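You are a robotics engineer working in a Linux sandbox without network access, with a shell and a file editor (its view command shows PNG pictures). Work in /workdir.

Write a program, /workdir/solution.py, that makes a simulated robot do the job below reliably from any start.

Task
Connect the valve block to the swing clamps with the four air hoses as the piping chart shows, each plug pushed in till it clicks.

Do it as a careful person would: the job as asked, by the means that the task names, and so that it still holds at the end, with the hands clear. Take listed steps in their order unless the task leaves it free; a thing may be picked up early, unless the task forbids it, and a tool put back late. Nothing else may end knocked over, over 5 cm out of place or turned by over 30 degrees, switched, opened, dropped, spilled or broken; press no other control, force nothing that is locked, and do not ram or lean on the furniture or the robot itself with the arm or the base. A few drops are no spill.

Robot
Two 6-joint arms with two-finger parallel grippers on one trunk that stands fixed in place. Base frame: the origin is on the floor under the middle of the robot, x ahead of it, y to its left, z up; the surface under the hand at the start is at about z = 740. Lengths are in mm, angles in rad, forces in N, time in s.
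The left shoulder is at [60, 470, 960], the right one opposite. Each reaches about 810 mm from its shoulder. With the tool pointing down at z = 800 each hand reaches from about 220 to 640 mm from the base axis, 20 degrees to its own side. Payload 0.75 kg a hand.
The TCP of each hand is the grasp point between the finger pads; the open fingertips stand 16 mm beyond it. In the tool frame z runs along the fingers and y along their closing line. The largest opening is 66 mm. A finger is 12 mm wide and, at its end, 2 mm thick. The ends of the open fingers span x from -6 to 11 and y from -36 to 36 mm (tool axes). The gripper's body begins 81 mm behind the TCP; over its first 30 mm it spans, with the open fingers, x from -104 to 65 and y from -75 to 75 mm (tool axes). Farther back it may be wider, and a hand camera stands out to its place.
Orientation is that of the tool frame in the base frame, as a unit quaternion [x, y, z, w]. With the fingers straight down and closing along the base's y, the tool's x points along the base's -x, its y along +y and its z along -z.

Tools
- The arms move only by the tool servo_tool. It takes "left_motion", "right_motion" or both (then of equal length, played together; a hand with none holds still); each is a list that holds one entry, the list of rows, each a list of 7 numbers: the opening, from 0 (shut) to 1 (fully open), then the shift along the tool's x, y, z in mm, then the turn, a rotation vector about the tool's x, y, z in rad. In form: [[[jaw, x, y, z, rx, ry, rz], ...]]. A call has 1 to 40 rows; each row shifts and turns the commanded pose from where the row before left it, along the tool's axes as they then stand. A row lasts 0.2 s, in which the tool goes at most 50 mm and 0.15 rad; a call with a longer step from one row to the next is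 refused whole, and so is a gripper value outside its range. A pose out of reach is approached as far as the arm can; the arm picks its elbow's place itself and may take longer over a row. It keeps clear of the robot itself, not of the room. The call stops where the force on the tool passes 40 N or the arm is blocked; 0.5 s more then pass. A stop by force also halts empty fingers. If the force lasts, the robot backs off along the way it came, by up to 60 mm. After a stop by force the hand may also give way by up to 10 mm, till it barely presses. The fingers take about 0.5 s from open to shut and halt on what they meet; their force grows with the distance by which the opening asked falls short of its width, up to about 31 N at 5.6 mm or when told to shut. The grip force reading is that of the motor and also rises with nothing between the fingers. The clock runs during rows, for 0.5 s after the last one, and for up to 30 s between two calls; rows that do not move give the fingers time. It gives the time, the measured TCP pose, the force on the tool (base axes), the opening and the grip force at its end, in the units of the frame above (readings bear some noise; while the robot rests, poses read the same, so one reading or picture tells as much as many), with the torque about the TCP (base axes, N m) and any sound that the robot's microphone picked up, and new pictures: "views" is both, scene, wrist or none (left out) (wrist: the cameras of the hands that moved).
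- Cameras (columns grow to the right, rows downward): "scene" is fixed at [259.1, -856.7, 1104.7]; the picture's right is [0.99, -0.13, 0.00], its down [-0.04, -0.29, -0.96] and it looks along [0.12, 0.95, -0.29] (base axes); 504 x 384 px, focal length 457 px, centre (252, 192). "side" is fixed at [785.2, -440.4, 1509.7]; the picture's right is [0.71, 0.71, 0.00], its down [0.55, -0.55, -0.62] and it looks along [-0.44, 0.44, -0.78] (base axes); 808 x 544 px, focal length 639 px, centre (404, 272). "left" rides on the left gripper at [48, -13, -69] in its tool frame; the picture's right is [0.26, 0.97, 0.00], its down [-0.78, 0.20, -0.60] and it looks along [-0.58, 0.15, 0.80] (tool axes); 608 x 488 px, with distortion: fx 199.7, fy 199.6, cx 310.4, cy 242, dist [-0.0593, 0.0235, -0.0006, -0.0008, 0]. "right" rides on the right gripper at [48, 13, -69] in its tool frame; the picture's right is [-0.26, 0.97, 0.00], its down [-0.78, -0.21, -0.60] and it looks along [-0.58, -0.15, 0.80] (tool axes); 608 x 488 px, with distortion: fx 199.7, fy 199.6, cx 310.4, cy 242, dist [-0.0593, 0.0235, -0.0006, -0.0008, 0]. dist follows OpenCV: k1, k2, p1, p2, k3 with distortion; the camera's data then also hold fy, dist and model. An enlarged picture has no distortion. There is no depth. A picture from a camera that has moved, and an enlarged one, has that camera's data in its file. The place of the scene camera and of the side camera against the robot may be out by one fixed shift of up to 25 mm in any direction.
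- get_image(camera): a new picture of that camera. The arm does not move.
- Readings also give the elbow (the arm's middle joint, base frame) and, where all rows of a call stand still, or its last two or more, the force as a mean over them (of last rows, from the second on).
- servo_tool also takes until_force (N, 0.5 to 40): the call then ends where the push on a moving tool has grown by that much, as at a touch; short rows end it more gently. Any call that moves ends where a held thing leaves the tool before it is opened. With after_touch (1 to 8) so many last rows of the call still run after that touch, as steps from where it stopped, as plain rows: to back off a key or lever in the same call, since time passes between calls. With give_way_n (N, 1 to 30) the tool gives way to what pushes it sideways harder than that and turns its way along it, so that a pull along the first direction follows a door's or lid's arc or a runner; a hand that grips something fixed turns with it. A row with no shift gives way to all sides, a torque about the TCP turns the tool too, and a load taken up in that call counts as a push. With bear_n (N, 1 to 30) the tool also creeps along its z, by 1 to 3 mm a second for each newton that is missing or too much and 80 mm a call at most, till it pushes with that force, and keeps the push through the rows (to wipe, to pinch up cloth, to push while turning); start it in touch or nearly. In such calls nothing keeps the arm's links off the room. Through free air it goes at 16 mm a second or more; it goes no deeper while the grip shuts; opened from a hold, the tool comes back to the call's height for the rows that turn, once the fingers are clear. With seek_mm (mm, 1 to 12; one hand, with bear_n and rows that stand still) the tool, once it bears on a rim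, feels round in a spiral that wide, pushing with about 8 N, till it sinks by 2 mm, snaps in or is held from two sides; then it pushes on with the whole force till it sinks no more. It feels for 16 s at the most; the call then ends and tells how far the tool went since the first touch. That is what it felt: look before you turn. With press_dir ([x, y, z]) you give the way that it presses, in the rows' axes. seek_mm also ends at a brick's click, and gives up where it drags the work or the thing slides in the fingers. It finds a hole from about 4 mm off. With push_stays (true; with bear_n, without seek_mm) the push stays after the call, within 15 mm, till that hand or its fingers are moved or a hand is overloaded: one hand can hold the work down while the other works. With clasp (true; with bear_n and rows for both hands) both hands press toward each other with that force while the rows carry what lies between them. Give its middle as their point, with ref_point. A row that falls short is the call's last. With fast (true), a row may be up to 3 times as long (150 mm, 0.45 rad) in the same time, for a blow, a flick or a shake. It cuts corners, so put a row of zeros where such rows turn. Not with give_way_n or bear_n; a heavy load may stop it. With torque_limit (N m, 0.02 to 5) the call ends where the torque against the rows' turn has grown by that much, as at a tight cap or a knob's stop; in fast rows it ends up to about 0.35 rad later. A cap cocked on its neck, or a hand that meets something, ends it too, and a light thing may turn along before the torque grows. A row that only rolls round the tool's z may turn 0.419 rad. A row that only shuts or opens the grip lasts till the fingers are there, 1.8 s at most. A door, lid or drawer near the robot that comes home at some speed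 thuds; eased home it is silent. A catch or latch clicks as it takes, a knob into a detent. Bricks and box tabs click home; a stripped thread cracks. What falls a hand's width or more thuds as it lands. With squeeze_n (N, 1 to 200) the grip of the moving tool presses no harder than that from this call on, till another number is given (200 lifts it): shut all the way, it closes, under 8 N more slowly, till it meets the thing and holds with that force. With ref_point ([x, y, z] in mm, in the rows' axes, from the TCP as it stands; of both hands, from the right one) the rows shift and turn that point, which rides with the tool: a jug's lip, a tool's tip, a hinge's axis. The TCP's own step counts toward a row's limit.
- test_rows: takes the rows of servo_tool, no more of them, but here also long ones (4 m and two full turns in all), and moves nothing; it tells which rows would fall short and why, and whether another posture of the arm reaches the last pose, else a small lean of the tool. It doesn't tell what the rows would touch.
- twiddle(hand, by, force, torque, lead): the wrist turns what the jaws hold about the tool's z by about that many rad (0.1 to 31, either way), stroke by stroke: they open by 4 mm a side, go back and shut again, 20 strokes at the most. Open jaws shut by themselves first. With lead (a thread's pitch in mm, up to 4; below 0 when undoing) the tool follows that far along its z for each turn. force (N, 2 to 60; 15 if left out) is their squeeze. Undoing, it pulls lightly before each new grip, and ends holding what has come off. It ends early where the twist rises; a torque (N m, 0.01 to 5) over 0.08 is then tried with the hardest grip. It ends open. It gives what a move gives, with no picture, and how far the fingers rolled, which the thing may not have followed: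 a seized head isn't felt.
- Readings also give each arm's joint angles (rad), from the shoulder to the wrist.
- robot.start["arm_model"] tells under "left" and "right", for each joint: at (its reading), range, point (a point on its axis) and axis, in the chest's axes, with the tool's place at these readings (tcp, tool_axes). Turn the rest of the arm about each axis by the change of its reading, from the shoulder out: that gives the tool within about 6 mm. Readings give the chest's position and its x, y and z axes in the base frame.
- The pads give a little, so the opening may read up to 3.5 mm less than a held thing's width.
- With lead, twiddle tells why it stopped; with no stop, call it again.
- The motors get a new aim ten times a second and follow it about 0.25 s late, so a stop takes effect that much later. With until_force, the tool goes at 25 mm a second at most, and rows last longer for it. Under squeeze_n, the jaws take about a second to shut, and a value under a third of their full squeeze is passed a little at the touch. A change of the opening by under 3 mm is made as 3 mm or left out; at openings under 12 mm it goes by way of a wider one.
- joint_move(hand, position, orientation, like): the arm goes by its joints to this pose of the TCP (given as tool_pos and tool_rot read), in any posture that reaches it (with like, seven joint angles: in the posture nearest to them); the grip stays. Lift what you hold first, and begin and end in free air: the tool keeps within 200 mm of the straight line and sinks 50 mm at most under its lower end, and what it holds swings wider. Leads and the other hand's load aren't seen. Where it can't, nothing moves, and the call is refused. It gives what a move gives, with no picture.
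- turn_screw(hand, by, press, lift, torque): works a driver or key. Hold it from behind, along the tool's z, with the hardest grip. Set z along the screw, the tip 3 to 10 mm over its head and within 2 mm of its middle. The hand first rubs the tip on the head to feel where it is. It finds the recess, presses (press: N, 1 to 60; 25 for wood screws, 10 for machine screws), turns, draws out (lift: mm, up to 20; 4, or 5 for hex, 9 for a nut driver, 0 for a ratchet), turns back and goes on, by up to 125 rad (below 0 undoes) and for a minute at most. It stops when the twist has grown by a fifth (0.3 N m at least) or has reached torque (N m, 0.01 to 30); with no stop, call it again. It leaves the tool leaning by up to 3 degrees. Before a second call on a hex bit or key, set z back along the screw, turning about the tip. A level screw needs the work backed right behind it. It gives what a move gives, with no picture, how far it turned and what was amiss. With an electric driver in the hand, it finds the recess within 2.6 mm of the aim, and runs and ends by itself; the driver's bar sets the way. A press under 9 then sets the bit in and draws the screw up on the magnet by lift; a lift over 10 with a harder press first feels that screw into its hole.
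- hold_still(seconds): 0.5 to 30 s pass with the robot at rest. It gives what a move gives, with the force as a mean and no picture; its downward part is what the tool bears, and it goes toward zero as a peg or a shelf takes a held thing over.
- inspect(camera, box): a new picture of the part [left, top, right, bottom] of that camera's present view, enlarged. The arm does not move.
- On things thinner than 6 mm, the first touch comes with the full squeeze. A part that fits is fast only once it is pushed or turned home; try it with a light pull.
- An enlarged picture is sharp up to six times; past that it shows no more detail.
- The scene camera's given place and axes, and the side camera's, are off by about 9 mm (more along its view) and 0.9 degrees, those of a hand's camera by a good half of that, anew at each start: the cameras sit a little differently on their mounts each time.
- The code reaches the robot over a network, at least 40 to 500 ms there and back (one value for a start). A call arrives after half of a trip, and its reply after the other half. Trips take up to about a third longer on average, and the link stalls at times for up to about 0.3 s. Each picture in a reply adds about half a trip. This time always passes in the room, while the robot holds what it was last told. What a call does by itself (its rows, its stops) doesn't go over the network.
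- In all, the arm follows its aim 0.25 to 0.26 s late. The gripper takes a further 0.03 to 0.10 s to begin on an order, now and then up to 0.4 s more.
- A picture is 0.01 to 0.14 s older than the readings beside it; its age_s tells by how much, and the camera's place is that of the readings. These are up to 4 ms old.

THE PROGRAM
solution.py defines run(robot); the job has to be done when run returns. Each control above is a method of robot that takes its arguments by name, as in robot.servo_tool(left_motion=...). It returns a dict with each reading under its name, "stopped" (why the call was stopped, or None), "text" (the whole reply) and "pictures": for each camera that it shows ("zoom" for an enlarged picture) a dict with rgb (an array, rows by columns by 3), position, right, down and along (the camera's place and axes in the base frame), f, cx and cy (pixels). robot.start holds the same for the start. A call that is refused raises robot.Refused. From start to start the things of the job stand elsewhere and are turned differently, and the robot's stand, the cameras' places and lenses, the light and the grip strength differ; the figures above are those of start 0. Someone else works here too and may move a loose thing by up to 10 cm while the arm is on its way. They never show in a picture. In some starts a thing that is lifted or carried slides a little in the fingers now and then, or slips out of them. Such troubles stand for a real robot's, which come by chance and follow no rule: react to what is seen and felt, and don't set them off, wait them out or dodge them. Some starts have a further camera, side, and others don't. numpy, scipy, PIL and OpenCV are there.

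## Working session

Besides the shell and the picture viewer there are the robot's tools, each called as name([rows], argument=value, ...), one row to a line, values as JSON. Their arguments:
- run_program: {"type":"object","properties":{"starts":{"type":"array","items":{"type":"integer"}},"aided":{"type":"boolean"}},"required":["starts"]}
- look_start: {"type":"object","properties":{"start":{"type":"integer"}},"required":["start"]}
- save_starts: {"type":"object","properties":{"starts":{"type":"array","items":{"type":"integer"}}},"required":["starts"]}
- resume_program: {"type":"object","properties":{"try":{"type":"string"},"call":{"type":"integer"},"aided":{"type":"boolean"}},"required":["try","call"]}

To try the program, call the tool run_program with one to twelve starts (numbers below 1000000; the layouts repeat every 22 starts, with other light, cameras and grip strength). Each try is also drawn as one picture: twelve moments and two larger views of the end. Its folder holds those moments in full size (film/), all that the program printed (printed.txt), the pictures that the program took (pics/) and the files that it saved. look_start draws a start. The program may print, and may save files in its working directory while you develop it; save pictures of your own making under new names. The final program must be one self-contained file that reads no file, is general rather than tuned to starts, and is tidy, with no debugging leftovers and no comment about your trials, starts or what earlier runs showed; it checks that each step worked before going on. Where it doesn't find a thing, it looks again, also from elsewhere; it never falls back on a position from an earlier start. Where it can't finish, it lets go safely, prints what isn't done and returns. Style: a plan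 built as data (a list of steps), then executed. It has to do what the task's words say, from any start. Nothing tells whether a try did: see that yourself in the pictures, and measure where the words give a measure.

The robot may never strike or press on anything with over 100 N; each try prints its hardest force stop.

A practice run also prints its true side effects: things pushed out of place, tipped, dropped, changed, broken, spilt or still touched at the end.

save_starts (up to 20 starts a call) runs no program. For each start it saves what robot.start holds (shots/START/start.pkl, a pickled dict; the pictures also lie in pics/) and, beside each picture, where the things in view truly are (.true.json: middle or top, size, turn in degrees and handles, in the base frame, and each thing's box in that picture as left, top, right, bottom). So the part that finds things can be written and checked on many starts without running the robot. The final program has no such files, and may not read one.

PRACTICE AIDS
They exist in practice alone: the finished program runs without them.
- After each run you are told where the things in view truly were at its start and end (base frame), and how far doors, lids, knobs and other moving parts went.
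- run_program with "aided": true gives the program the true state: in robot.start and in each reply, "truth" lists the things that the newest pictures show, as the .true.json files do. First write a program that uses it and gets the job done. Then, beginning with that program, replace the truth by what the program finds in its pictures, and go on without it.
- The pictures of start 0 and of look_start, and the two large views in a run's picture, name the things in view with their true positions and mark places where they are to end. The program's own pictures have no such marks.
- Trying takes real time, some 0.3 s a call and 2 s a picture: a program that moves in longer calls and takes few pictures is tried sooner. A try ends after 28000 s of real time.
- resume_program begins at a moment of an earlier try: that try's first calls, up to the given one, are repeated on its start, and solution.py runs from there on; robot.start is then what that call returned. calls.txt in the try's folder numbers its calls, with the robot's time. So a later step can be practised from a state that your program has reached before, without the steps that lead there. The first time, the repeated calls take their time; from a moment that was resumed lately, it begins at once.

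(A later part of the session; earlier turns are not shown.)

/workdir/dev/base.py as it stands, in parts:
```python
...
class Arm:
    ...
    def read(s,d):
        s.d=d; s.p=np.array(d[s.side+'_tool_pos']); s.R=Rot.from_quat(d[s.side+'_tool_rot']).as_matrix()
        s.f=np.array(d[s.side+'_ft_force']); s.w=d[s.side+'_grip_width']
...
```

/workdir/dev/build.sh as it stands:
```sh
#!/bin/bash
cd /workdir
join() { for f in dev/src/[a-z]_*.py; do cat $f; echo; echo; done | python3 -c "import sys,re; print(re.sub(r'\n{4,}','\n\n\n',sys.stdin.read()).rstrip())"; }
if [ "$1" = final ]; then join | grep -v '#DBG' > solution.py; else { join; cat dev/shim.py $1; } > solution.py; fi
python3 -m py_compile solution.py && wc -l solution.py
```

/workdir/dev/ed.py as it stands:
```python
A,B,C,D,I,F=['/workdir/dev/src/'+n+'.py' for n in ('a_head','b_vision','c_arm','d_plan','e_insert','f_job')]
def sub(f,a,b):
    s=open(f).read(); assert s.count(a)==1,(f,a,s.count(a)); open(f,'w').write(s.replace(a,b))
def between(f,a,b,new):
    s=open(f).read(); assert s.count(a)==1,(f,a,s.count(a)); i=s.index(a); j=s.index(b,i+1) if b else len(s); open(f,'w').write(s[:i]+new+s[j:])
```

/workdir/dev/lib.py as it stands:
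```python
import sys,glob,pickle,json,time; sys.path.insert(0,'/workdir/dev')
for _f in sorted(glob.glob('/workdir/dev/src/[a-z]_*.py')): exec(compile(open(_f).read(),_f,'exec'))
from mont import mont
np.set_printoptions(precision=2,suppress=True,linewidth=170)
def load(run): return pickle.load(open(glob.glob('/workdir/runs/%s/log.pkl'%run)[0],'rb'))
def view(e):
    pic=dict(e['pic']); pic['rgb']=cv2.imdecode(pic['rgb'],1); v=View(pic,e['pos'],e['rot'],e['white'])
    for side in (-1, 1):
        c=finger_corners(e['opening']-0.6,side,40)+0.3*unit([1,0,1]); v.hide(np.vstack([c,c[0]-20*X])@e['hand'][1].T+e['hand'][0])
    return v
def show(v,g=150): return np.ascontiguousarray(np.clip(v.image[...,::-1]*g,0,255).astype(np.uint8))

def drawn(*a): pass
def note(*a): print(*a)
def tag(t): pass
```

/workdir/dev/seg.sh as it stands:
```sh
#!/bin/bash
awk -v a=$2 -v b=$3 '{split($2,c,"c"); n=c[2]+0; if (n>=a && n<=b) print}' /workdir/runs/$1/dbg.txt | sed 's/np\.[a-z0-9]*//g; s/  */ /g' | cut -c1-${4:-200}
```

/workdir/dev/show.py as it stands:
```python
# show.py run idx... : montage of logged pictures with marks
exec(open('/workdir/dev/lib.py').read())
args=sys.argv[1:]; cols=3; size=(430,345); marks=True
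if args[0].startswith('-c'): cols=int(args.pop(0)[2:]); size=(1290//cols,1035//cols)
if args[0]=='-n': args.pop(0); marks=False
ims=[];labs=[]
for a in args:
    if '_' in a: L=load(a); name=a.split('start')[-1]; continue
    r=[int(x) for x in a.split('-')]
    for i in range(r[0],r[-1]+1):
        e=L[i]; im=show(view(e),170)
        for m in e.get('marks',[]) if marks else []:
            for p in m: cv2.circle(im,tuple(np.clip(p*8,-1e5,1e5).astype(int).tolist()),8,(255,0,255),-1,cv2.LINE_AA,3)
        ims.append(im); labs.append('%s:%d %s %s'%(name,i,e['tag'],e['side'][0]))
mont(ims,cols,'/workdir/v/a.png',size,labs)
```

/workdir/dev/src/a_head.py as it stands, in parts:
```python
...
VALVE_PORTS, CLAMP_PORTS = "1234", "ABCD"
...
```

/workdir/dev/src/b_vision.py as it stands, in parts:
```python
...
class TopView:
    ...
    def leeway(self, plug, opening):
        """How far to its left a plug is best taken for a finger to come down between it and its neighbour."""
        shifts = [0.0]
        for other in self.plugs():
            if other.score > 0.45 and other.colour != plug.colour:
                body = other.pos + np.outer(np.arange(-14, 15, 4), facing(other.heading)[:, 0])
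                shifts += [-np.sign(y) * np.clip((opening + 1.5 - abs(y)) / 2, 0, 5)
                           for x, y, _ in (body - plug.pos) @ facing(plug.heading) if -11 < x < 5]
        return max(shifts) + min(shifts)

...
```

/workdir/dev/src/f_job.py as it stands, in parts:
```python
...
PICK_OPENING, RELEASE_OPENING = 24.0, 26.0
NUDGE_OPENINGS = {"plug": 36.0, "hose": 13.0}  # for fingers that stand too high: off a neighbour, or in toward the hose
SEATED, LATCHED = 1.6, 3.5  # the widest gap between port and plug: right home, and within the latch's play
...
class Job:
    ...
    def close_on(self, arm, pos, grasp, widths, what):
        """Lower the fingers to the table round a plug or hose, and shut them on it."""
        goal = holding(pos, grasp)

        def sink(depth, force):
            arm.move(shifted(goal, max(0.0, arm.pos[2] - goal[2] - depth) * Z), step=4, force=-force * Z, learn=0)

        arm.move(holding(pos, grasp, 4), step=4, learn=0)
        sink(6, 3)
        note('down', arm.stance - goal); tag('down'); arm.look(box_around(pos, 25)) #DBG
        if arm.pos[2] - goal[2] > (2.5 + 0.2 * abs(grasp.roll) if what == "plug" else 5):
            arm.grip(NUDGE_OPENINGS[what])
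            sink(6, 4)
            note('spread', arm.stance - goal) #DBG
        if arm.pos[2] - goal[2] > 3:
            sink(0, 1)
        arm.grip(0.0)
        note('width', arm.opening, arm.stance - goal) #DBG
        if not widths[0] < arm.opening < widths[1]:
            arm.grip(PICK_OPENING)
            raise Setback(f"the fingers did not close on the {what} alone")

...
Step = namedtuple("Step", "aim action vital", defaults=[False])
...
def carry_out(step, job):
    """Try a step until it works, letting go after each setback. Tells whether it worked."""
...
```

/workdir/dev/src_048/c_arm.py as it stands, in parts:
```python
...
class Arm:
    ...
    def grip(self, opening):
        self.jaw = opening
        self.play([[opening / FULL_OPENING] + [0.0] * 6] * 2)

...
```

```bash
cd /workdir; dev/seg.sh 050_start37 0 900 230 | grep -v ' steer' | sed 's/array//g' | head -90; python3 dev/show.py -c4 050_start37 0-15 && echo ok
```

```text
[440 c358 p0] over [('D', ([ 386.3, -285.2]), -52, 0.89), ('C', ([ 368.3, -295.2]), -68, 0.75)]
[440 c358 p0] ===== C green
[440 c358 p0] holds [(([ 321.3, -153.2]), 0.58), (([ 318.3, -144.2]), 0.62), (([ 315.3, -136.2]), 0.58), (([ 311.3, -128.2]), 0.56)]
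[440 c360 p0] stage right 18.3 Grasp(heading=-72, pitch=20, roll=0) Find(pos=([ 321.3, -153.2, 743. ]), heading=108, colour='green', score=0.57601404) [ 339.5 -148.6 741.5 -107. 20. 0. ]
[447 c364 p1] hose 70.0 [ 321.3 -153.2 743. ] [(([ 318.3, -139.2]), 0.87), (([ 320.3, -147.2]), 0.84), (([ 322.3, -155.2]), 0.68)]
[448 c366 p2] hose 28.0 [ 320.3 -147.2 743. ] [(([ 318.3, -137.2]), 0.86), (([ 320.3, -145.2]), 0.84), (([ 322.3, -153.2]), 0.71)]
[453 c368 p2] down [ 1. -0. 8.1 0. 0.3 0.2]
[455 c371 p3] spread [ 0.5 -0.6 4.4 -0. 0.3 -0. ]
[458 c373 p3] width 3.7 [-0.4 -1. 4.7 -0.1 0.2 0. ]
[461 c375 p4] dragged 3.7
[471 c382 p5] over [('C', ([ 366.3, -306.3]), -72, 0.97)]
[471 c384 p5] transfer right 0.0 Grasp(heading=-72, pitch=30, roll=0) Find(pos=([ 366.3, -306.3, 747. ]), heading=-72, colour='green', score=0.96967566) [ 433.2 -211.3 780.3 -0.4 30. 0. ]
[476 c386 p5] aside [-0.1 -0. -0. ]
[477 c388 p6] pick 70.0 [ 366.8 -300.8 747. ] -72 near [0.99] fit [ 367.4 -300.3 746.5] -72 share 0.92 err [ 0.1 -4.3 1.5 0.2 0.1 0.1]
[479 c390 p7] pick 28.0 [ 367.4 -300.3 746.5] -72 near [0.98] fit [ 367.7 -300.2 746.9] -72 share 0.77 err [-0.8 0.4 -0.9 -0.1 -0.2 -0.3]
[481 c392 p8] pick 10.0 [ 367.7 -300.2 746.9] -72 near [0.99] fit [ 367.8 -300.1 747.1] -72 share 0.88 err [ 0.8 0.6 0.2 -0.1 0. 0.2]
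[484 c394 p8] down [ 1.6 1.3 7.3 0.2 -0. 0.7]
[486 c397 p9] spread [ 2.1 1.4 6.7 -0.2 0.2 0.7]
[489 c399 p9] width 14.1 [ 0. -0.5 7.1 -0.1 -0.2 0.1]
[495 c402 p10] held [11.6 0.4 9.6] pitch 29.8 yaw 1.5 share 0.92 w 14.1 [-45.8 -3.5 -7.9]
[495 c402 p10] bore [ 447.7 -209.8 784. ] [1.5 1.6 0.2] share 0.90
[496 c404 p11] held [11.6 0.4 9.7] pitch 29.6 yaw 1.4 share 0.92 w 14.1 [-21.6 0.1 -1.3]
[496 c404 p11] bore [ 447. -210.1 783.4] [-0.6 -0.3 -0.5] share 0.92
[498 c406 p12] held [11.6 0.4 9.6] pitch 29.7 yaw 1.6 share 0.96 w 14.1 [-8.8 0.1 0.7]
[498 c406 p12] bore [ 446.4 -209.9 784.3] [-0.6 0.1 0.8] share 0.90
[499 c408 p13] held [11.7 0.4 9.6] pitch 29.6 yaw 1.6 share 0.95 w 14.1 [-4.9 1.9 0.6]
[499 c408 p13] bore [ 446.4 -209.8 784.3] [-0.1 0.2 0. ] share 0.86
[505 c412 p13] in 5 [ 5.1 -0.2 0.1]
[508 c414 p13] push (18, 0, -1, 0, 0)
[509 c415 p13] push (20, 0, -1, 0, 0)
[510 c416 p13] !! stopped in row 3 (right hand): the held thing left the tool; the commanded pose is now the measured one None
[510 c416 p13] SETBACK c the plug has slipped out of the fingers
[514 c419 p13] ===== started C
[514 c421 p13] press right 0.0 Grasp(heading=-0.3559420015054214, pitch=25.0, roll=0.0) Find(pos=([ 413.7, -211.2, 784.8]), heading=-0.3559420015054214, colour=None, score=1.0) [ 433.2 -211.3 780.3 -0.4 25. 0. ]
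[519 c425 p14] behind [-0.3 1. 0.6] share 0.90
[521 c427 p15] behind [0.1 0.3 0.1] share 0.93
[522 c429 p16] behind [0.2 0.1 0.2] share 0.93
[525 c431 p16] width 9.5
[526 c432 p16] push (10, 0, -1, 0, 0)
[528 c433 p16] push (18, 0, -1, 0, 0)
[529 c434 p16] !! None snap
[529 c434 p16] push (22, 0, -1, 0, 0)
[536 c438 p16] pull 0.2
[536 c439 p17] DONE C
[544 c446 p18] over [('D', ([ 388.3, -277.7]), -60, 0.99)]
[544 c446 p18] ===== D yellow
[544 c448 p18] transfer right 1.0 Grasp(heading=-60, pitch=30, roll=0) Find(pos=([ 388.3, -277.7, 747. ]), heading=-60, colour='yellow', score=0.9893096) [ 432.9 -251.3 780.3 -0.4 30. 0. ]
[550 c452 p19] pick 70.0 [ 389.8 -273.2 747. ] -60 near [1.0] fit [ 389.4 -273.4 746.3] -60 share 0.87 err [-1.3 -2.6 1.1 -0.1 0. 0.3]
[551 c454 p20] pick 28.0 [ 389.4 -273.4 746.3] -60 near [1.0] fit [ 389.7 -273.3 746.6] -60 share 0.93 err [-0.1 -1.2 -0.3 -0.2 0.2 -0.3]
[553 c456 p21] pick 10.0 [ 389.7 -273.3 746.6] -60 near [1.0] fit [ 389.9 -273. 746.7] -60 share 0.89 err [ 1.4 1.5 1.2 0.1 -0.1 0.5]
[556 c458 p21] down [ 2.8 1.4 1.5 0.2 -0.1 0.8]
[557 c460 p22] width 14.3 [ 0.4 -0.1 1.4 0. 0.1 0.3]
[563 c463 p23] held [14.5 -0.1 4.6] pitch 30.3 yaw 0.6 share 0.91 w 14.3 [-43.6 -2.1 -1.6]
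[563 c463 p23] bore [ 448. -249.7 783.7] [ 2.1 1.6 -0.1] share 0.90
[564 c465 p24] held [14.6 -0. 4.5] pitch 30.1 yaw 0.7 share 0.92 w 14.3 [-21.4 1.8 1.3]
[564 c465 p24] bore [ 447.2 -249.7 783.5] [-0.8 -0. -0.2] share 0.89
[566 c467 p25] held [14.6 -0.1 4.6] pitch 30.0 yaw 0.7 share 0.93 w 14.3 [-9.1 0.4 -0.7]
[566 c467 p25] bore [ 447. -249.6 783.3] [-0.2 0.2 -0.1] share 0.91
[568 c469 p26] held [14.7 -0. 4.5] pitch 29.7 yaw 0.8 share 0.95 w 14.3 [-6.2 -0.5 0.2]
[568 c469 p26] bore [ 446.6 -249.8 784. ] [-0.4 -0.2 0.7] share 0.90
[574 c473 p26] in 5 [ 7.7 -0.3 0.2]
[576 c475 p26] push (18, 0, -1, 0, 0)
[577 c476 p26] !! None snap
[577 c476 p26] push (20, 0, -1, 0, 0)
[584 c480 p26] pull 0.1
[584 c481 p27] DONE D
[591 c488 p28] plugged {'A': [0.0], 'B': [0.0], 'C': [-0.5], 'D': [-0.5]}
[595 c490 p28] cpu 4.903174843 wall 1085.7821629047394
ok
```

View /workdir/v/a.png

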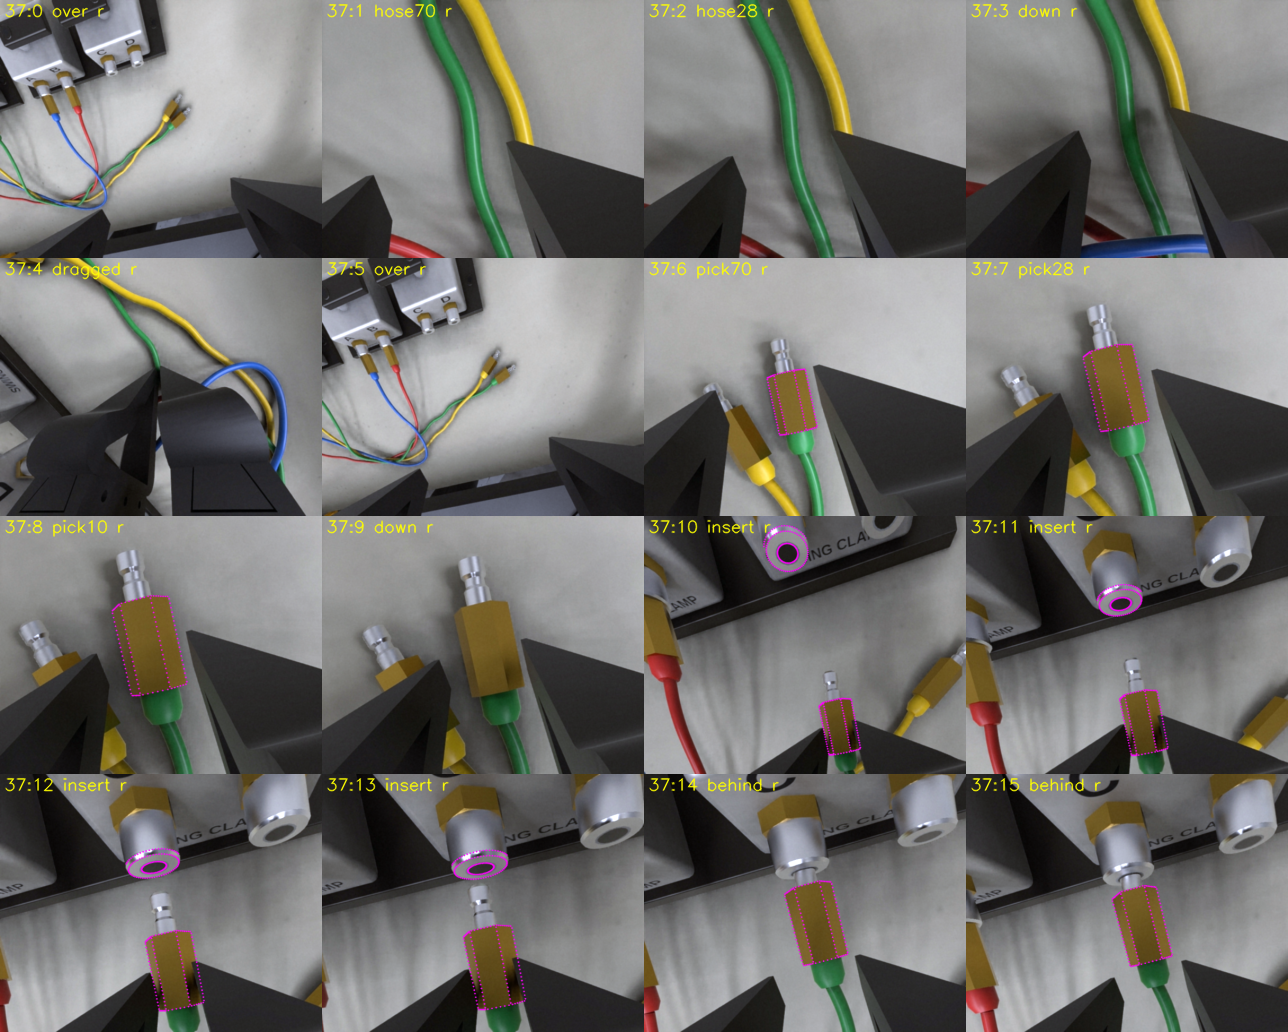

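```bash
cd /workdir; python3 - <<'E'
exec(open('dev/ed.py').read())
sub(B,'(opening + 1.5 - abs(y)) / 2, 0, 5)','(opening + 3 - abs(y)) / 2, 0, 5)')
sub(B,'if -11 < x < 5]','if -15 < x < 5]')
sub(F,'''NUDGE_OPENINGS = {"plug": 36.0, "hose": 13.0}  # for fingers that stand too high: off a neighbour, or in toward the hose''',
'''# Openings for fingers that stand too high: they shove a plug's neighbour off, or close in on a hose
NUDGES = {"plug": (PICK_OPENING + 12, PICK_OPENING), "hose": (13.0,)}''')
sub(F,'''            arm.grip(NUDGE_OPENINGS[what])
''','''            for opening in NUDGES[what]:
                arm.grip(opening)
''')
E
cat > dev/x37.py <<'E'
RESUME=('048_start37',355)
def EXPERIMENT(job):
    job.awkward.clear()
    for k in range(1): carry_out(Step('c',partial(job.connect_one,CLAMP_PORTS)),job)
E
dev/build.sh dev/x37.py
```

```text
1512 solution.py
```

resume_program(try="048_start37", call=355)

```text
start 37: the program ran to its end; ended at 486 s after 41 calls; force stops 0; side effects: none; picture: runs/051_start37/film.png
truly, at the start (base frame, mm): red air hose middle [347.0, 0.0, 745.0]; red hose plug middle [384.0, 240.0, 747.0], turned 151.0 degrees; red hose plug middle [332.0, -240.0, 747.0], turned 139.0 degrees; blue air hose middle [232.0, -131.0, 743.0]; blue hose plug middle [219.0, 113.0, 747.0], turned 27.0 degrees; blue hose plug middle [250.0, -377.0, 747.0], turned 52.0 degrees; yellow air hose middle [376.0, -91.0, 745.0]; yellow hose plug middle [341.0, 150.0, 747.0], turned 7.0 degrees; yellow hose plug middle [402.0, -330.0, 747.0], turned 24.0 degrees; green air hose middle [396.0, -74.0, 743.0]; green hose plug middle [436.0, 168.0, 747.0], turned 169.0 degrees; green hose plug middle [358.0, -316.0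, 747.0], turned 173.0 degrees; piping chart middle [686.0, 35.0, 873.0], turned -80.0 degrees
truly, at the end (base frame, mm): red air hose middle [326.0, -10.0, 762.0]; red hose plug middle [435.0, 135.0, 785.0], turned -105.0 degrees; red hose plug middle [435.0, -140.0, 785.0], turned -71.0 degrees; blue air hose middle [319.0, -30.0, 766.0]; blue hose plug middle [435.0, 95.0, 785.0], turned -89.0 degrees; blue hose plug middle [435.0, -100.0, 785.0], turned -89.0 degrees; yellow air hose middle [322.0, -71.0, 756.0]; yellow hose plug middle [435.0, 55.0, 785.0], turned -89.0 degrees; yellow hose plug middle [390.0, -277.0, 747.0], turned -145.0 degrees; green air hose middle [325.0, -76.0, 763.0]; green hose plug middle [435.0, 15.0, 785.0], turned -84.0 degrees; green hose plug middle [435.0, -210.0, 785.0], turned 69.0 degrees; piping chart middle [686.0, 35.0, 873.0], turned -80.0 degrees
```

```bash
cd /workdir; dev/seg.sh 051_start37 0 900 230 | grep -v ' steer' | sed 's/array//g' | head -24; python3 dev/show.py -c4 051_start37 1-8 && echo ok
```

```text
[440 c358 p0] over [('D', ([ 386.3, -285. ]), -52, 0.89), ('C', ([ 368.3, -295. ]), -64, 0.82)]
[440 c358 p0] ===== C green
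[440 c360 p0] transfer right 0.0 Grasp(heading=-64, pitch=30, roll=0) Find(pos=([ 368.3, -295. , 747. ]), heading=-64, colour='green', score=0.8169069) [ 433.2 -211.3 780.3 -0.4 30. 0. ]
[445 c362 p0] aside [-4.2 -2. -0. ]
[446 c364 p1] pick 70.0 [ 367.8 -289.5 747. ] -64 near [0.9] fit [ 368.7 -289.2 746.7] -65 share 0.77 err [-4. -5.5 0.6 0.1 -0.1 0.3]
[448 c366 p2] pick 28.0 [ 368.7 -289.2 746.7] -65 near [0.88] fit [ 369.4 -289. 746.8] -65 share 0.94 err [-4.4 -2.7 -0.5 -0.1 -0.2 -0.2]
[449 c368 p3] pick 10.0 [ 369.4 -289. 746.8] -65 near [0.97] fit [ 369.4 -288.9 746.7] -65 share 0.92 err [-4. -2.2 0.3 0.2 0.1 0.1]
[452 c370 p3] down [ 0.4 0.1 1.3 -0.1 0.2 0.2]
[454 c372 p4] width 14.3 [ 0.3 -0. 1.3 0.1 0.3 0.1]
[459 c375 p5] held [14.8 0. 4.5] pitch 30.6 yaw 0.7 share 0.91 w 14.3 [-45.2 -3.7 -2.7]
[459 c375 p5] bore [ 447.8 -209.8 783.7] [ 1.6 1.5 -0.1] share 0.89
[461 c377 p6] held [14.8 0. 4.5] pitch 30.5 yaw 0.7 share 0.92 w 14.3 [-21.9 0.6 -0.7]
[461 c377 p6] bore [ 446.9 -209.9 784. ] [-0.9 -0.1 0.3] share 0.89
[463 c379 p7] held [14.8 0. 4.4] pitch 30.4 yaw 0.8 share 0.94 w 14.3 [-8.4 -0.5 -0.1]
[463 c379 p7] bore [ 446.7 -209.9 784.2] [-0.3 0. 0.3] share 0.89
[464 c381 p8] held [14.9 0. 4.4] pitch 30.3 yaw 0.8 share 0.94 w 14.3 [-6. 0.2 0.3]
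[464 c381 p8] bore [ 446.8 -209.7 783.9] [ 0.1 0.2 -0.3] share 0.92
[470 c385 p8] in 5 [ 7.5 -0.5 0.4]
[473 c387 p8] push (18, 0, -1, 0, 0)
[474 c388 p8] !! None snap
[474 c388 p8] push (20, 0, -1, 0, 0)
[481 c392 p8] pull 0.1
[481 c393 p9] DONE C
[485 c396 p9] cpu 1.644968482 wall 124.66671991348267
ok
```

View /workdir/v/a.png

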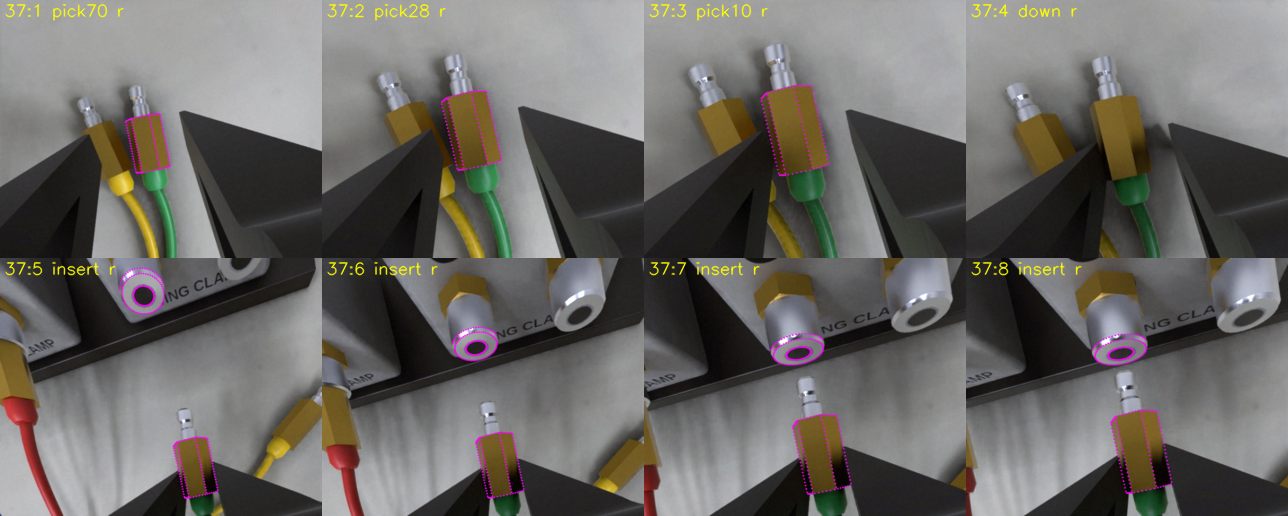

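```bash
cd /workdir; dev/build.sh
```

```text
1508 solution.py
```

run_program(starts=[100,101,102,103,104,105,106,107,108,109,110])

```text
start 100: the program ran to its end; ended at 667 s after 535 calls; force stops 0; side effects: none; picture: runs/052_start100/film.png
truly, at the start (base frame, mm): red air hose middle [448.0, 100.0, 745.0]; red hose plug middle [498.0, 337.0, 747.0], turned 176.0 degrees; red hose plug middle [394.0, -135.0, 747.0], turned 155.0 degrees; blue air hose middle [333.0, 82.0, 743.0]; blue hose plug middle [377.0, 323.0, 747.0], turned 14.0 degrees; blue hose plug middle [293.0, -160.0, 747.0], turned 39.0 degrees; yellow air hose middle [441.0, 100.0, 743.0]; yellow hose plug middle [433.0, 345.0, 747.0], turned 21.0 degrees; yellow hose plug middle [452.0, -144.0, 747.0], turned -138.0 degrees; green air hose middle [384.0, -46.0, 744.0]; green hose plug middle [444.0, 192.0, 747.0], turned -105.0 degrees; green hose plug middle [327.0, -285.0, 747.0], turned 148.0 degrees
truly, at the end (base frame, mm): red air hose middle [377.0, 42.0, 762.0]; red hose plug middle [485.0, 185.0, 785.0], turned 90.0 degrees; red hose plug middle [485.0, -90.0, 785.0], turned 89.0 degrees; blue air hose middle [363.0, 42.0, 763.0]; blue hose plug middle [485.0, 145.0, 785.0], turned 92.0 degrees; blue hose plug middle [485.0, -50.0, 785.0], turned -105.0 degrees; yellow air hose middle [380.0, -42.0, 768.0]; yellow hose plug middle [485.0, 105.0, 785.0], turned 84.0 degrees; yellow hose plug middle [485.0, -200.0, 785.0], turned -88.0 degrees; green air hose middle [368.0, -43.0, 761.0]; green hose plug middle [485.0, 65.0, 785.0], turned 89.0 degrees; green hose plug middle [485.0, -160.0, 785.0], turned 88.0 degrees; ramp shoe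 middle [430.0, -610.0, 759.0], turned 90.0 degrees; flat shoe middle [530.0, -610.0, 759.0], turned -86.0 degrees
connect a clamp port: the plug does not find its way into port D
All four hoses are connected.

start 101: the program ran to its end; ended at 632 s after 488 calls; force stops 0; side effects: none; picture: runs/052_start101/film.png
truly, at the start (base frame, mm): red air hose middle [369.0, -120.0, 744.0]; red hose plug middle [423.0, 120.0, 747.0], turned -103.0 degrees; red hose plug middle [324.0, -361.0, 747.0], turned 68.0 degrees; blue air hose middle [278.0, -121.0, 743.0]; blue hose plug middle [301.0, 123.0, 747.0], turned 18.0 degrees; blue hose plug middle [259.0, -366.0, 747.0], turned 44.0 degrees; yellow air hose middle [331.0, 1.0, 744.0]; yellow hose plug middle [323.0, 247.0, 747.0], turned 76.0 degrees; yellow hose plug middle [363.0, -242.0, 747.0], turned -72.0 degrees; green air hose middle [404.0, 48.0, 743.0]; green hose plug middle [396.0, 291.0, 747.0], turned -178.0 degrees; green hose plug middle [423.0, -195.0, 747.0], turned 180.0 degrees
truly, at the end (base frame, mm): red air hose middle [330.0, -20.0, 766.0]; red hose plug middle [435.0, 135.0, 785.0], turned 91.0 degrees; red hose plug middle [435.0, -140.0, 785.0], turned 91.0 degrees; blue air hose middle [313.0, -8.0, 763.0]; blue hose plug middle [435.0, 95.0, 785.0], turned -76.0 degrees; blue hose plug middle [435.0, -100.0, 785.0], turned 78.0 degrees; yellow air hose middle [331.0, -94.0, 767.0]; yellow hose plug middle [435.0, 55.0, 785.0], turned -54.0 degrees; yellow hose plug middle [435.0, -250.0, 785.0], turned -17.0 degrees; green air hose middle [327.0, -79.0, 765.0]; green hose plug middle [435.0, 15.0, 785.0], turned 63.0 degrees; green hose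 plug middle [435.0, -210.0, 785.0], turned -87.0 degrees; ramp shoe middle [380.0, -660.0, 759.0], turned 90.0 degrees; flat shoe middle [480.0, -660.0, 759.0], turned -86.0 degrees
All four hoses are connected.

start 102: the program ran to its end; ended at 699 s after 569 calls; force stops 0; side effects: none; picture: runs/052_start102/film.png
truly, at the start (base frame, mm): red air hose middle [471.0, -86.0, 743.0]; red hose plug middle [441.0, 158.0, 747.0], turned 61.0 degrees; red hose plug middle [501.0, -330.0, 747.0], turned 41.0 degrees; blue air hose middle [326.0, -210.0, 743.0]; blue hose plug middle [314.0, 34.0, 747.0], turned 27.0 degrees; blue hose plug middle [342.0, -456.0, 747.0], turned 52.0 degrees; yellow air hose middle [459.0, -163.0, 743.0]; yellow hose plug middle [427.0, 80.0, 747.0], turned 56.0 degrees; yellow hose plug middle [495.0, -406.0, 747.0], turned 142.0 degrees; green air hose middle [437.0, -258.0, 743.0]; green hose plug middle [387.0, -17.0, 747.0], turned 164.0 degrees; green hose plug middle [488.0, -498.0, 747.0], turned 166.0 degrees
truly, at the end (base frame, mm): red air hose middle [425.0, -158.0, 762.0]; red hose plug middle [535.0, -15.0, 785.0], turned 89.0 degrees; red hose plug middle [535.0, -290.0, 785.0], turned 90.0 degrees; blue air hose middle [413.0, -157.0, 762.0]; blue hose plug middle [535.0, -55.0, 785.0], turned 80.0 degrees; blue hose plug middle [535.0, -250.0, 785.0], turned 86.0 degrees; yellow air hose middle [430.0, -245.0, 768.0]; yellow hose plug middle [535.0, -95.0, 785.0], turned 102.0 degrees; yellow hose plug middle [535.0, -400.0, 785.0], turned 86.0 degrees; green air hose middle [417.0, -238.0, 767.0]; green hose plug middle [535.0, -135.0, 785.0], turned -114.0 degrees;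 green hose plug middle [535.0, -360.0, 785.0], turned 84.0 degrees
All four hoses are connected.

start 103: the program ran to its end; ended at 655 s after 487 calls; force stops 0; side effects: none; picture: runs/052_start103/film.png
truly, at the start (base frame, mm): red air hose middle [347.0, 0.0, 745.0]; red hose plug middle [384.0, 240.0, 747.0], turned 151.0 degrees; red hose plug middle [332.0, -240.0, 747.0], turned 139.0 degrees; blue air hose middle [232.0, -131.0, 743.0]; blue hose plug middle [219.0, 113.0, 747.0], turned 27.0 degrees; blue hose plug middle [250.0, -377.0, 747.0], turned 52.0 degrees; yellow air hose middle [376.0, -91.0, 745.0]; yellow hose plug middle [341.0, 150.0, 747.0], turned 7.0 degrees; yellow hose plug middle [402.0, -330.0, 747.0], turned 24.0 degrees; green air hose middle [396.0, -74.0, 743.0]; green hose plug middle [436.0, 168.0, 747.0], turned 169.0 degrees; green hose plug middle [358.0, -316.0, 747.0], turned 173.0 degrees; piping chart middle [686.0, 35.0, 873.0], turned -80.0 degrees
truly, at the end (base frame, mm): red air hose middle [330.0, -18.0, 762.0]; red hose plug middle [435.0, 135.0, 785.0], turned -92.0 degrees; red hose plug middle [435.0, -140.0, 785.0], turned 104.0 degrees; blue air hose middle [323.0, -37.0, 766.0]; blue hose plug middle [435.0, 95.0, 785.0], turned -74.0 degrees; blue hose plug middle [435.0, -100.0, 785.0], turned -89.0 degrees; yellow air hose middle [332.0, -88.0, 762.0]; yellow hose plug middle [435.0, 55.0, 785.0], turned -90.0 degrees; yellow hose plug middle [435.0, -250.0, 785.0], turned -100.0 degrees; green air hose middle [325.0, -82.0, 763.0]; green hose plug middle [435.0, 15.0, 785.0], turned -89.0 degrees; green hose plug middle [435.0, -210.0, 785.0], turned -104.0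 degrees; ramp shoe middle [380.0, -660.0, 759.0], turned 90.0 degrees; flat shoe middle [480.0, -660.0, 759.0], turned -86.0 degrees; flat shoe middle [380.0, -750.0, 759.0], turned -96.0 degrees; ramp shoe middle [480.0, -750.0, 759.0], turned -80.0 degrees
All four hoses are connected.

start 104: the program ran to its end; ended at 1031 s after 585 calls; force stops 1, the hardest at 40 N; side effects: none; picture: runs/052_start104/film.png
truly, at the start (base frame, mm): red air hose middle [431.0, -127.0, 745.0]; red hose plug middle [382.0, 113.0, 747.0], turned 143.0 degrees; red hose plug middle [470.0, -370.0, 747.0], turned 72.0 degrees; blue air hose middle [278.0, -200.0, 743.0]; blue hose plug middle [297.0, 44.0, 747.0], turned 20.0 degrees; blue hose plug middle [263.0, -446.0, 747.0], turned 45.0 degrees; yellow air hose middle [473.0, -168.0, 745.0]; yellow hose plug middle [510.0, 76.0, 747.0], turned 16.0 degrees; yellow hose plug middle [413.0, -403.0, 747.0], turned -152.0 degrees; green air hose middle [413.0, -237.0, 743.0]; green hose plug middle [466.0, 2.0, 747.0], turned 168.0 degrees; green hose plug middle [377.0, -480.0, 747.0], turned 173.0 degrees
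truly, at the end (base frame, mm): red air hose middle [383.0, -177.0, 769.0]; red hose plug middle [485.0, -15.0, 785.0], turned -88.0 degrees; red hose plug middle [485.0, -290.0, 785.0], turned 90.0 degrees; blue air hose middle [362.0, -155.0, 766.0]; blue hose plug middle [485.0, -55.0, 785.0], turned -91.0 degrees; blue hose plug middle [485.0, -250.0, 785.0], turned -90.0 degrees; yellow air hose middle [381.0, -238.0, 767.0]; yellow hose plug middle [485.0, -95.0, 785.0], turned -83.0 degrees; yellow hose plug middle [485.0, -400.0, 785.0], turned -89.0 degrees; green air hose middle [373.0, -240.0, 770.0]; green hose plug middle [485.0, -135.0, 785.0], turned -90.0 degrees; green hose plug middle [485.0, -360.0, 785.0], turned -90.0 degrees
connect a valve port: the left arm was stopped on its way
All four hoses are connected.

start 105: the program ran to its end; ended at 629 s after 434 calls; force stops 0; side effects: none; picture: runs/052_start105/film.png
truly, at the start (base frame, mm): red air hose middle [443.0, -175.0, 743.0]; red hose plug middle [477.0, 68.0, 747.0], turned 28.0 degrees; red hose plug middle [408.0, -418.0, 747.0], turned 29.0 degrees; blue air hose middle [272.0, -119.0, 743.0]; blue hose plug middle [264.0, 126.0, 747.0], turned 26.0 degrees; blue hose plug middle [284.0, -365.0, 747.0], turned 51.0 degrees; yellow air hose middle [436.0, -44.0, 744.0]; yellow hose plug middle [453.0, 201.0, 747.0], turned 75.0 degrees; yellow hose plug middle [429.0, -289.0, 747.0], turned -89.0 degrees; green air hose middle [356.0, -90.0, 743.0]; green hose plug middle [378.0, 155.0, 747.0], turned 147.0 degrees; green hose plug middle [335.0, -334.0, 747.0], turned 149.0 degrees
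truly, at the end (base frame, mm): red air hose middle [376.0, -58.0, 762.0]; red hose plug middle [485.0, 85.0, 785.0], turned 71.0 degrees; red hose plug middle [485.0, -190.0, 785.0], turned -92.0 degrees; blue air hose middle [363.0, -59.0, 763.0]; blue hose plug middle [485.0, 45.0, 785.0], turned -66.0 degrees; blue hose plug middle [485.0, -150.0, 785.0], turned -86.0 degrees; yellow air hose middle [382.0, -147.0, 761.0]; yellow hose plug middle [485.0, 5.0, 785.0], turned -87.0 degrees; yellow hose plug middle [485.0, -300.0, 785.0], turned 90.0 degrees; green air hose middle [368.0, -137.0, 767.0]; green hose plug middle [485.0, -35.0, 785.0], turned -94.0 degrees; green hose plug middle [485.0, -260.0, 785.0], turned 79.0 degrees
All four hoses are connected.

start 106: the program ran to its end; ended at 774 s after 550 calls; force stops 0; side effects: none; picture: runs/052_start106/film.png
truly, at the start (base frame, mm): red air hose middle [447.0, -80.0, 746.0]; red hose plug middle [524.0, 153.0, 747.0], turned 165.0 degrees; red hose plug middle [392.0, -318.0, 747.0], turned -7.0 degrees; blue air hose middle [306.0, -112.0, 743.0]; blue hose plug middle [353.0, 128.0, 747.0], turned 13.0 degrees; blue hose plug middle [263.0, -354.0, 747.0], turned 38.0 degrees; yellow air hose middle [425.0, -101.0, 743.0]; yellow hose plug middle [431.0, 144.0, 747.0], turned 30.0 degrees; yellow hose plug middle [439.0, -345.0, 747.0], turned 152.0 degrees; green air hose middle [341.0, -277.0, 743.0]; green hose plug middle [338.0, -31.0, 747.0], turned 153.0 degrees; green hose plug middle [346.0, -522.0, 747.0], turned 155.0 degrees; piping chart middle [762.0, -102.0, 873.0], turned -99.0 degrees
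truly, at the end (base frame, mm): red air hose middle [393.0, -173.0, 764.0]; red hose plug middle [485.0, -15.0, 785.0], turned 90.0 degrees; red hose plug middle [485.0, -290.0, 785.0], turned 90.0 degrees; blue air hose middle [362.0, -155.0, 767.0]; blue hose plug middle [485.0, -55.0, 785.0], turned -90.0 degrees; blue hose plug middle [485.0, -250.0, 785.0], turned -90.0 degrees; yellow air hose middle [432.0, -243.0, 772.0]; yellow hose plug middle [485.0, -95.0, 785.0], turned -88.0 degrees; yellow hose plug middle [485.0, -400.0, 785.0], turned -88.0 degrees; green air hose middle [367.0, -237.0, 766.0]; green hose plug middle [485.0, -135.0, 785.0], turned -90.0 degrees; green hose plug middle [485.0, -360.0, 785.0], turned -89.0 degrees
All four hoses are connected.

start 107: the program ran to its end; ended at 658 s after 466 calls; force stops 0; side effects: none; picture: runs/052_start107/film.png
truly, at the start (base frame, mm): red air hose middle [381.0, -120.0, 743.0]; red hose plug middle [383.0, 125.0, 747.0], turned 51.0 degrees; red hose plug middle [379.0, -365.0, 747.0], turned 22.0 degrees; blue air hose middle [389.0, 5.0, 745.0]; blue hose plug middle [339.0, 244.0, 747.0], turned 12.0 degrees; blue hose plug middle [448.0, -233.0, 747.0], turned -79.0 degrees; yellow air hose middle [431.0, -168.0, 743.0]; yellow hose plug middle [431.0, 76.0, 747.0], turned -169.0 degrees; yellow hose plug middle [431.0, -413.0, 747.0], turned -170.0 degrees; green air hose middle [310.0, 17.0, 743.0]; green hose plug middle [287.0, 261.0, 747.0], turned 157.0 degrees; green hose plug middle [334.0, -228.0, 747.0], turned 160.0 degrees
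truly, at the end (base frame, mm): red air hose middle [376.0, -61.0, 762.0]; red hose plug middle [485.0, 85.0, 785.0], turned -31.0 degrees; red hose plug middle [485.0, -190.0, 785.0], turned 16.0 degrees; blue air hose middle [363.0, -56.0, 763.0]; blue hose plug middle [485.0, 45.0, 785.0], turned -72.0 degrees; blue hose plug middle [485.0, -150.0, 785.0], turned -84.0 degrees; yellow air hose middle [384.0, -140.0, 765.0]; yellow hose plug middle [485.0, 5.0, 785.0], turned -90.0 degrees; yellow hose plug middle [485.0, -300.0, 785.0], turned -89.0 degrees; green air hose middle [366.0, -140.0, 768.0]; green hose plug middle [485.0, -35.0, 785.0], turned -89.0 degrees; green hose plug middle [485.0, -260.0, 785.0], turned -89.0 degrees; ramp shoe middle [430.0, -710.0, 759.0], turned 90.0 degrees; flat shoe middle [530.0, -710.0, 759.0], turned -86.0 degrees
connect a valve port: the left arm was stopped on its way
All four hoses are connected.

start 108: the program ran to its end; ended at 727 s after 469 calls; force stops 0; side effects: none; picture: runs/052_start108/film.png
truly, at the start (base frame, mm): red air hose middle [308.0, 22.0, 743.0]; red hose plug middle [302.0, 264.0, 747.0], turned -30.0 degrees; red hose plug middle [307.0, -221.0, 747.0], turned 7.0 degrees; blue air hose middle [223.0, 16.0, 743.0]; blue hose plug middle [212.0, 261.0, 747.0], turned 27.0 degrees; blue hose plug middle [238.0, -230.0, 747.0], turned 52.0 degrees; yellow air hose middle [376.0, 11.0, 743.0]; yellow hose plug middle [343.0, 255.0, 747.0], turned 56.0 degrees; yellow hose plug middle [413.0, -231.0, 747.0], turned 145.0 degrees; green air hose middle [355.0, -79.0, 744.0]; green hose plug middle [282.0, 155.0, 747.0], turned -139.0 degrees; green hose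 plug middle [393.0, -318.0, 747.0], turned 36.0 degrees; piping chart middle [719.0, 57.0, 873.0], turned -78.0 degrees
truly, at the end (base frame, mm): red air hose middle [324.0, -8.0, 770.0]; red hose plug middle [435.0, 135.0, 785.0], turned -102.0 degrees; red hose plug middle [435.0, -140.0, 785.0], turned -116.0 degrees; blue air hose middle [314.0, -5.0, 761.0]; blue hose plug middle [435.0, 95.0, 785.0], turned -47.0 degrees; blue hose plug middle [435.0, -100.0, 785.0], turned -115.0 degrees; yellow air hose middle [332.0, -92.0, 766.0]; yellow hose plug middle [435.0, 55.0, 785.0], turned -27.0 degrees; yellow hose plug middle [435.0, -250.0, 785.0], turned 87.0 degrees; green air hose middle [317.0, -90.0, 765.0]; green hose plug middle [435.0, 15.0, 785.0], turned -77.0 degrees; green hose plug middle [435.0, -210.0, 785.0], turned 68.0 degrees; ramp shoe middle [380.0, -660.0, 759.0], turned 90.0 degrees; flat shoe middle [480.0, -660.0, 759.0], turned -86.0 degrees; flat shoe middle [380.0, -750.0, 759.0], turned -96.0 degrees; ramp shoe middle [480.0, -750.0, 759.0], turned -80.0 degrees
All four hoses are connected.

start 109: the program ran to its end; ended at 883 s after 505 calls; force stops 1, the hardest at 40 N; side effects: none; picture: runs/052_start109/film.png
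truly, at the start (base frame, mm): red air hose middle [422.0, -236.0, 745.0]; red hose plug middle [465.0, 1.0, 747.0], turned 161.0 degrees; red hose plug middle [393.0, -473.0, 747.0], turned 177.0 degrees; blue air hose middle [310.0, -62.0, 743.0]; blue hose plug middle [317.0, 183.0, 747.0], turned 25.0 degrees; blue hose plug middle [308.0, -307.0, 747.0], turned 35.0 degrees; yellow air hose middle [436.0, -197.0, 743.0]; yellow hose plug middle [418.0, 47.0, 747.0], turned 36.0 degrees; yellow hose plug middle [475.0, -439.0, 747.0], turned 131.0 degrees; green air hose middle [333.0, -167.0, 744.0]; green hose plug middle [301.0, 76.0, 747.0], turned -73.0 degrees; green hose plug middle [350.0, -413.0, 747.0], turned 135.0 degrees
truly, at the end (base frame, mm): red air hose middle [376.0, -109.0, 761.0]; red hose plug middle [485.0, 35.0, 785.0], turned -22.0 degrees; red hose plug middle [485.0, -240.0, 785.0], turned 80.0 degrees; blue air hose middle [363.0, -106.0, 764.0]; blue hose plug middle [485.0, -5.0, 785.0], turned -56.0 degrees; blue hose plug middle [485.0, -200.0, 785.0], turned 62.0 degrees; yellow air hose middle [380.0, -193.0, 766.0]; yellow hose plug middle [485.0, -45.0, 785.0], turned -90.0 degrees; yellow hose plug middle [485.0, -350.0, 785.0], turned -90.0 degrees; green air hose middle [366.0, -195.0, 765.0]; green hose plug middle [485.0, -85.0, 785.0], turned -90.0 degrees; green hose plug middle [485.0, -310.0, 785.0], turned -90.0 degrees
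All four hoses are connected.

start 110: the program ran to its end; ended at 482 s after 413 calls; force stops 0; side effects: none; picture: runs/052_start110/film.png
truly, at the start (base frame, mm): red air hose middle [419.0, -2.0, 743.0]; red hose plug middle [458.0, 240.0, 747.0], turned 63.0 degrees; red hose plug middle [381.0, -244.0, 747.0], turned 33.0 degrees; blue air hose middle [336.0, -2.0, 745.0]; blue hose plug middle [371.0, 239.0, 747.0], turned 44.0 degrees; blue hose plug middle [281.0, -242.0, 747.0], turned -95.0 degrees; yellow air hose middle [452.0, -127.0, 744.0]; yellow hose plug middle [410.0, 114.0, 747.0], turned -71.0 degrees; yellow hose plug middle [475.0, -371.0, 747.0], turned 70.0 degrees; green air hose middle [310.0, -125.0, 743.0]; green hose plug middle [306.0, 118.0, 747.0], turned -174.0 degrees; green hose plug middle [317.0, -368.0, 747.0], turned 158.0 degrees
truly, at the end (base frame, mm): red air hose middle [375.0, -58.0, 763.0]; red hose plug middle [485.0, 85.0, 785.0], turned -57.0 degrees; red hose plug middle [485.0, -190.0, 785.0], turned -3.0 degrees; blue air hose middle [363.0, -56.0, 763.0]; blue hose plug middle [485.0, 45.0, 785.0], turned -87.0 degrees; blue hose plug middle [485.0, -150.0, 785.0], turned -83.0 degrees; yellow air hose middle [382.0, -148.0, 761.0]; yellow hose plug middle [485.0, 5.0, 785.0], turned -84.0 degrees; yellow hose plug middle [485.0, -300.0, 785.0], turned 89.0 degrees; green air hose middle [366.0, -138.0, 768.0]; green hose plug middle [485.0, -35.0, 785.0], turned -88.0 degrees; green hose plug middle [485.0, -260.0, 785.0], turned -89.0 degrees; ramp shoe middle [430.0, -710.0, 759.0], turned 90.0 degrees; flat shoe middle [530.0, -710.0, 759.0], turned -86.0 degrees
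All four hoses are connected.
```

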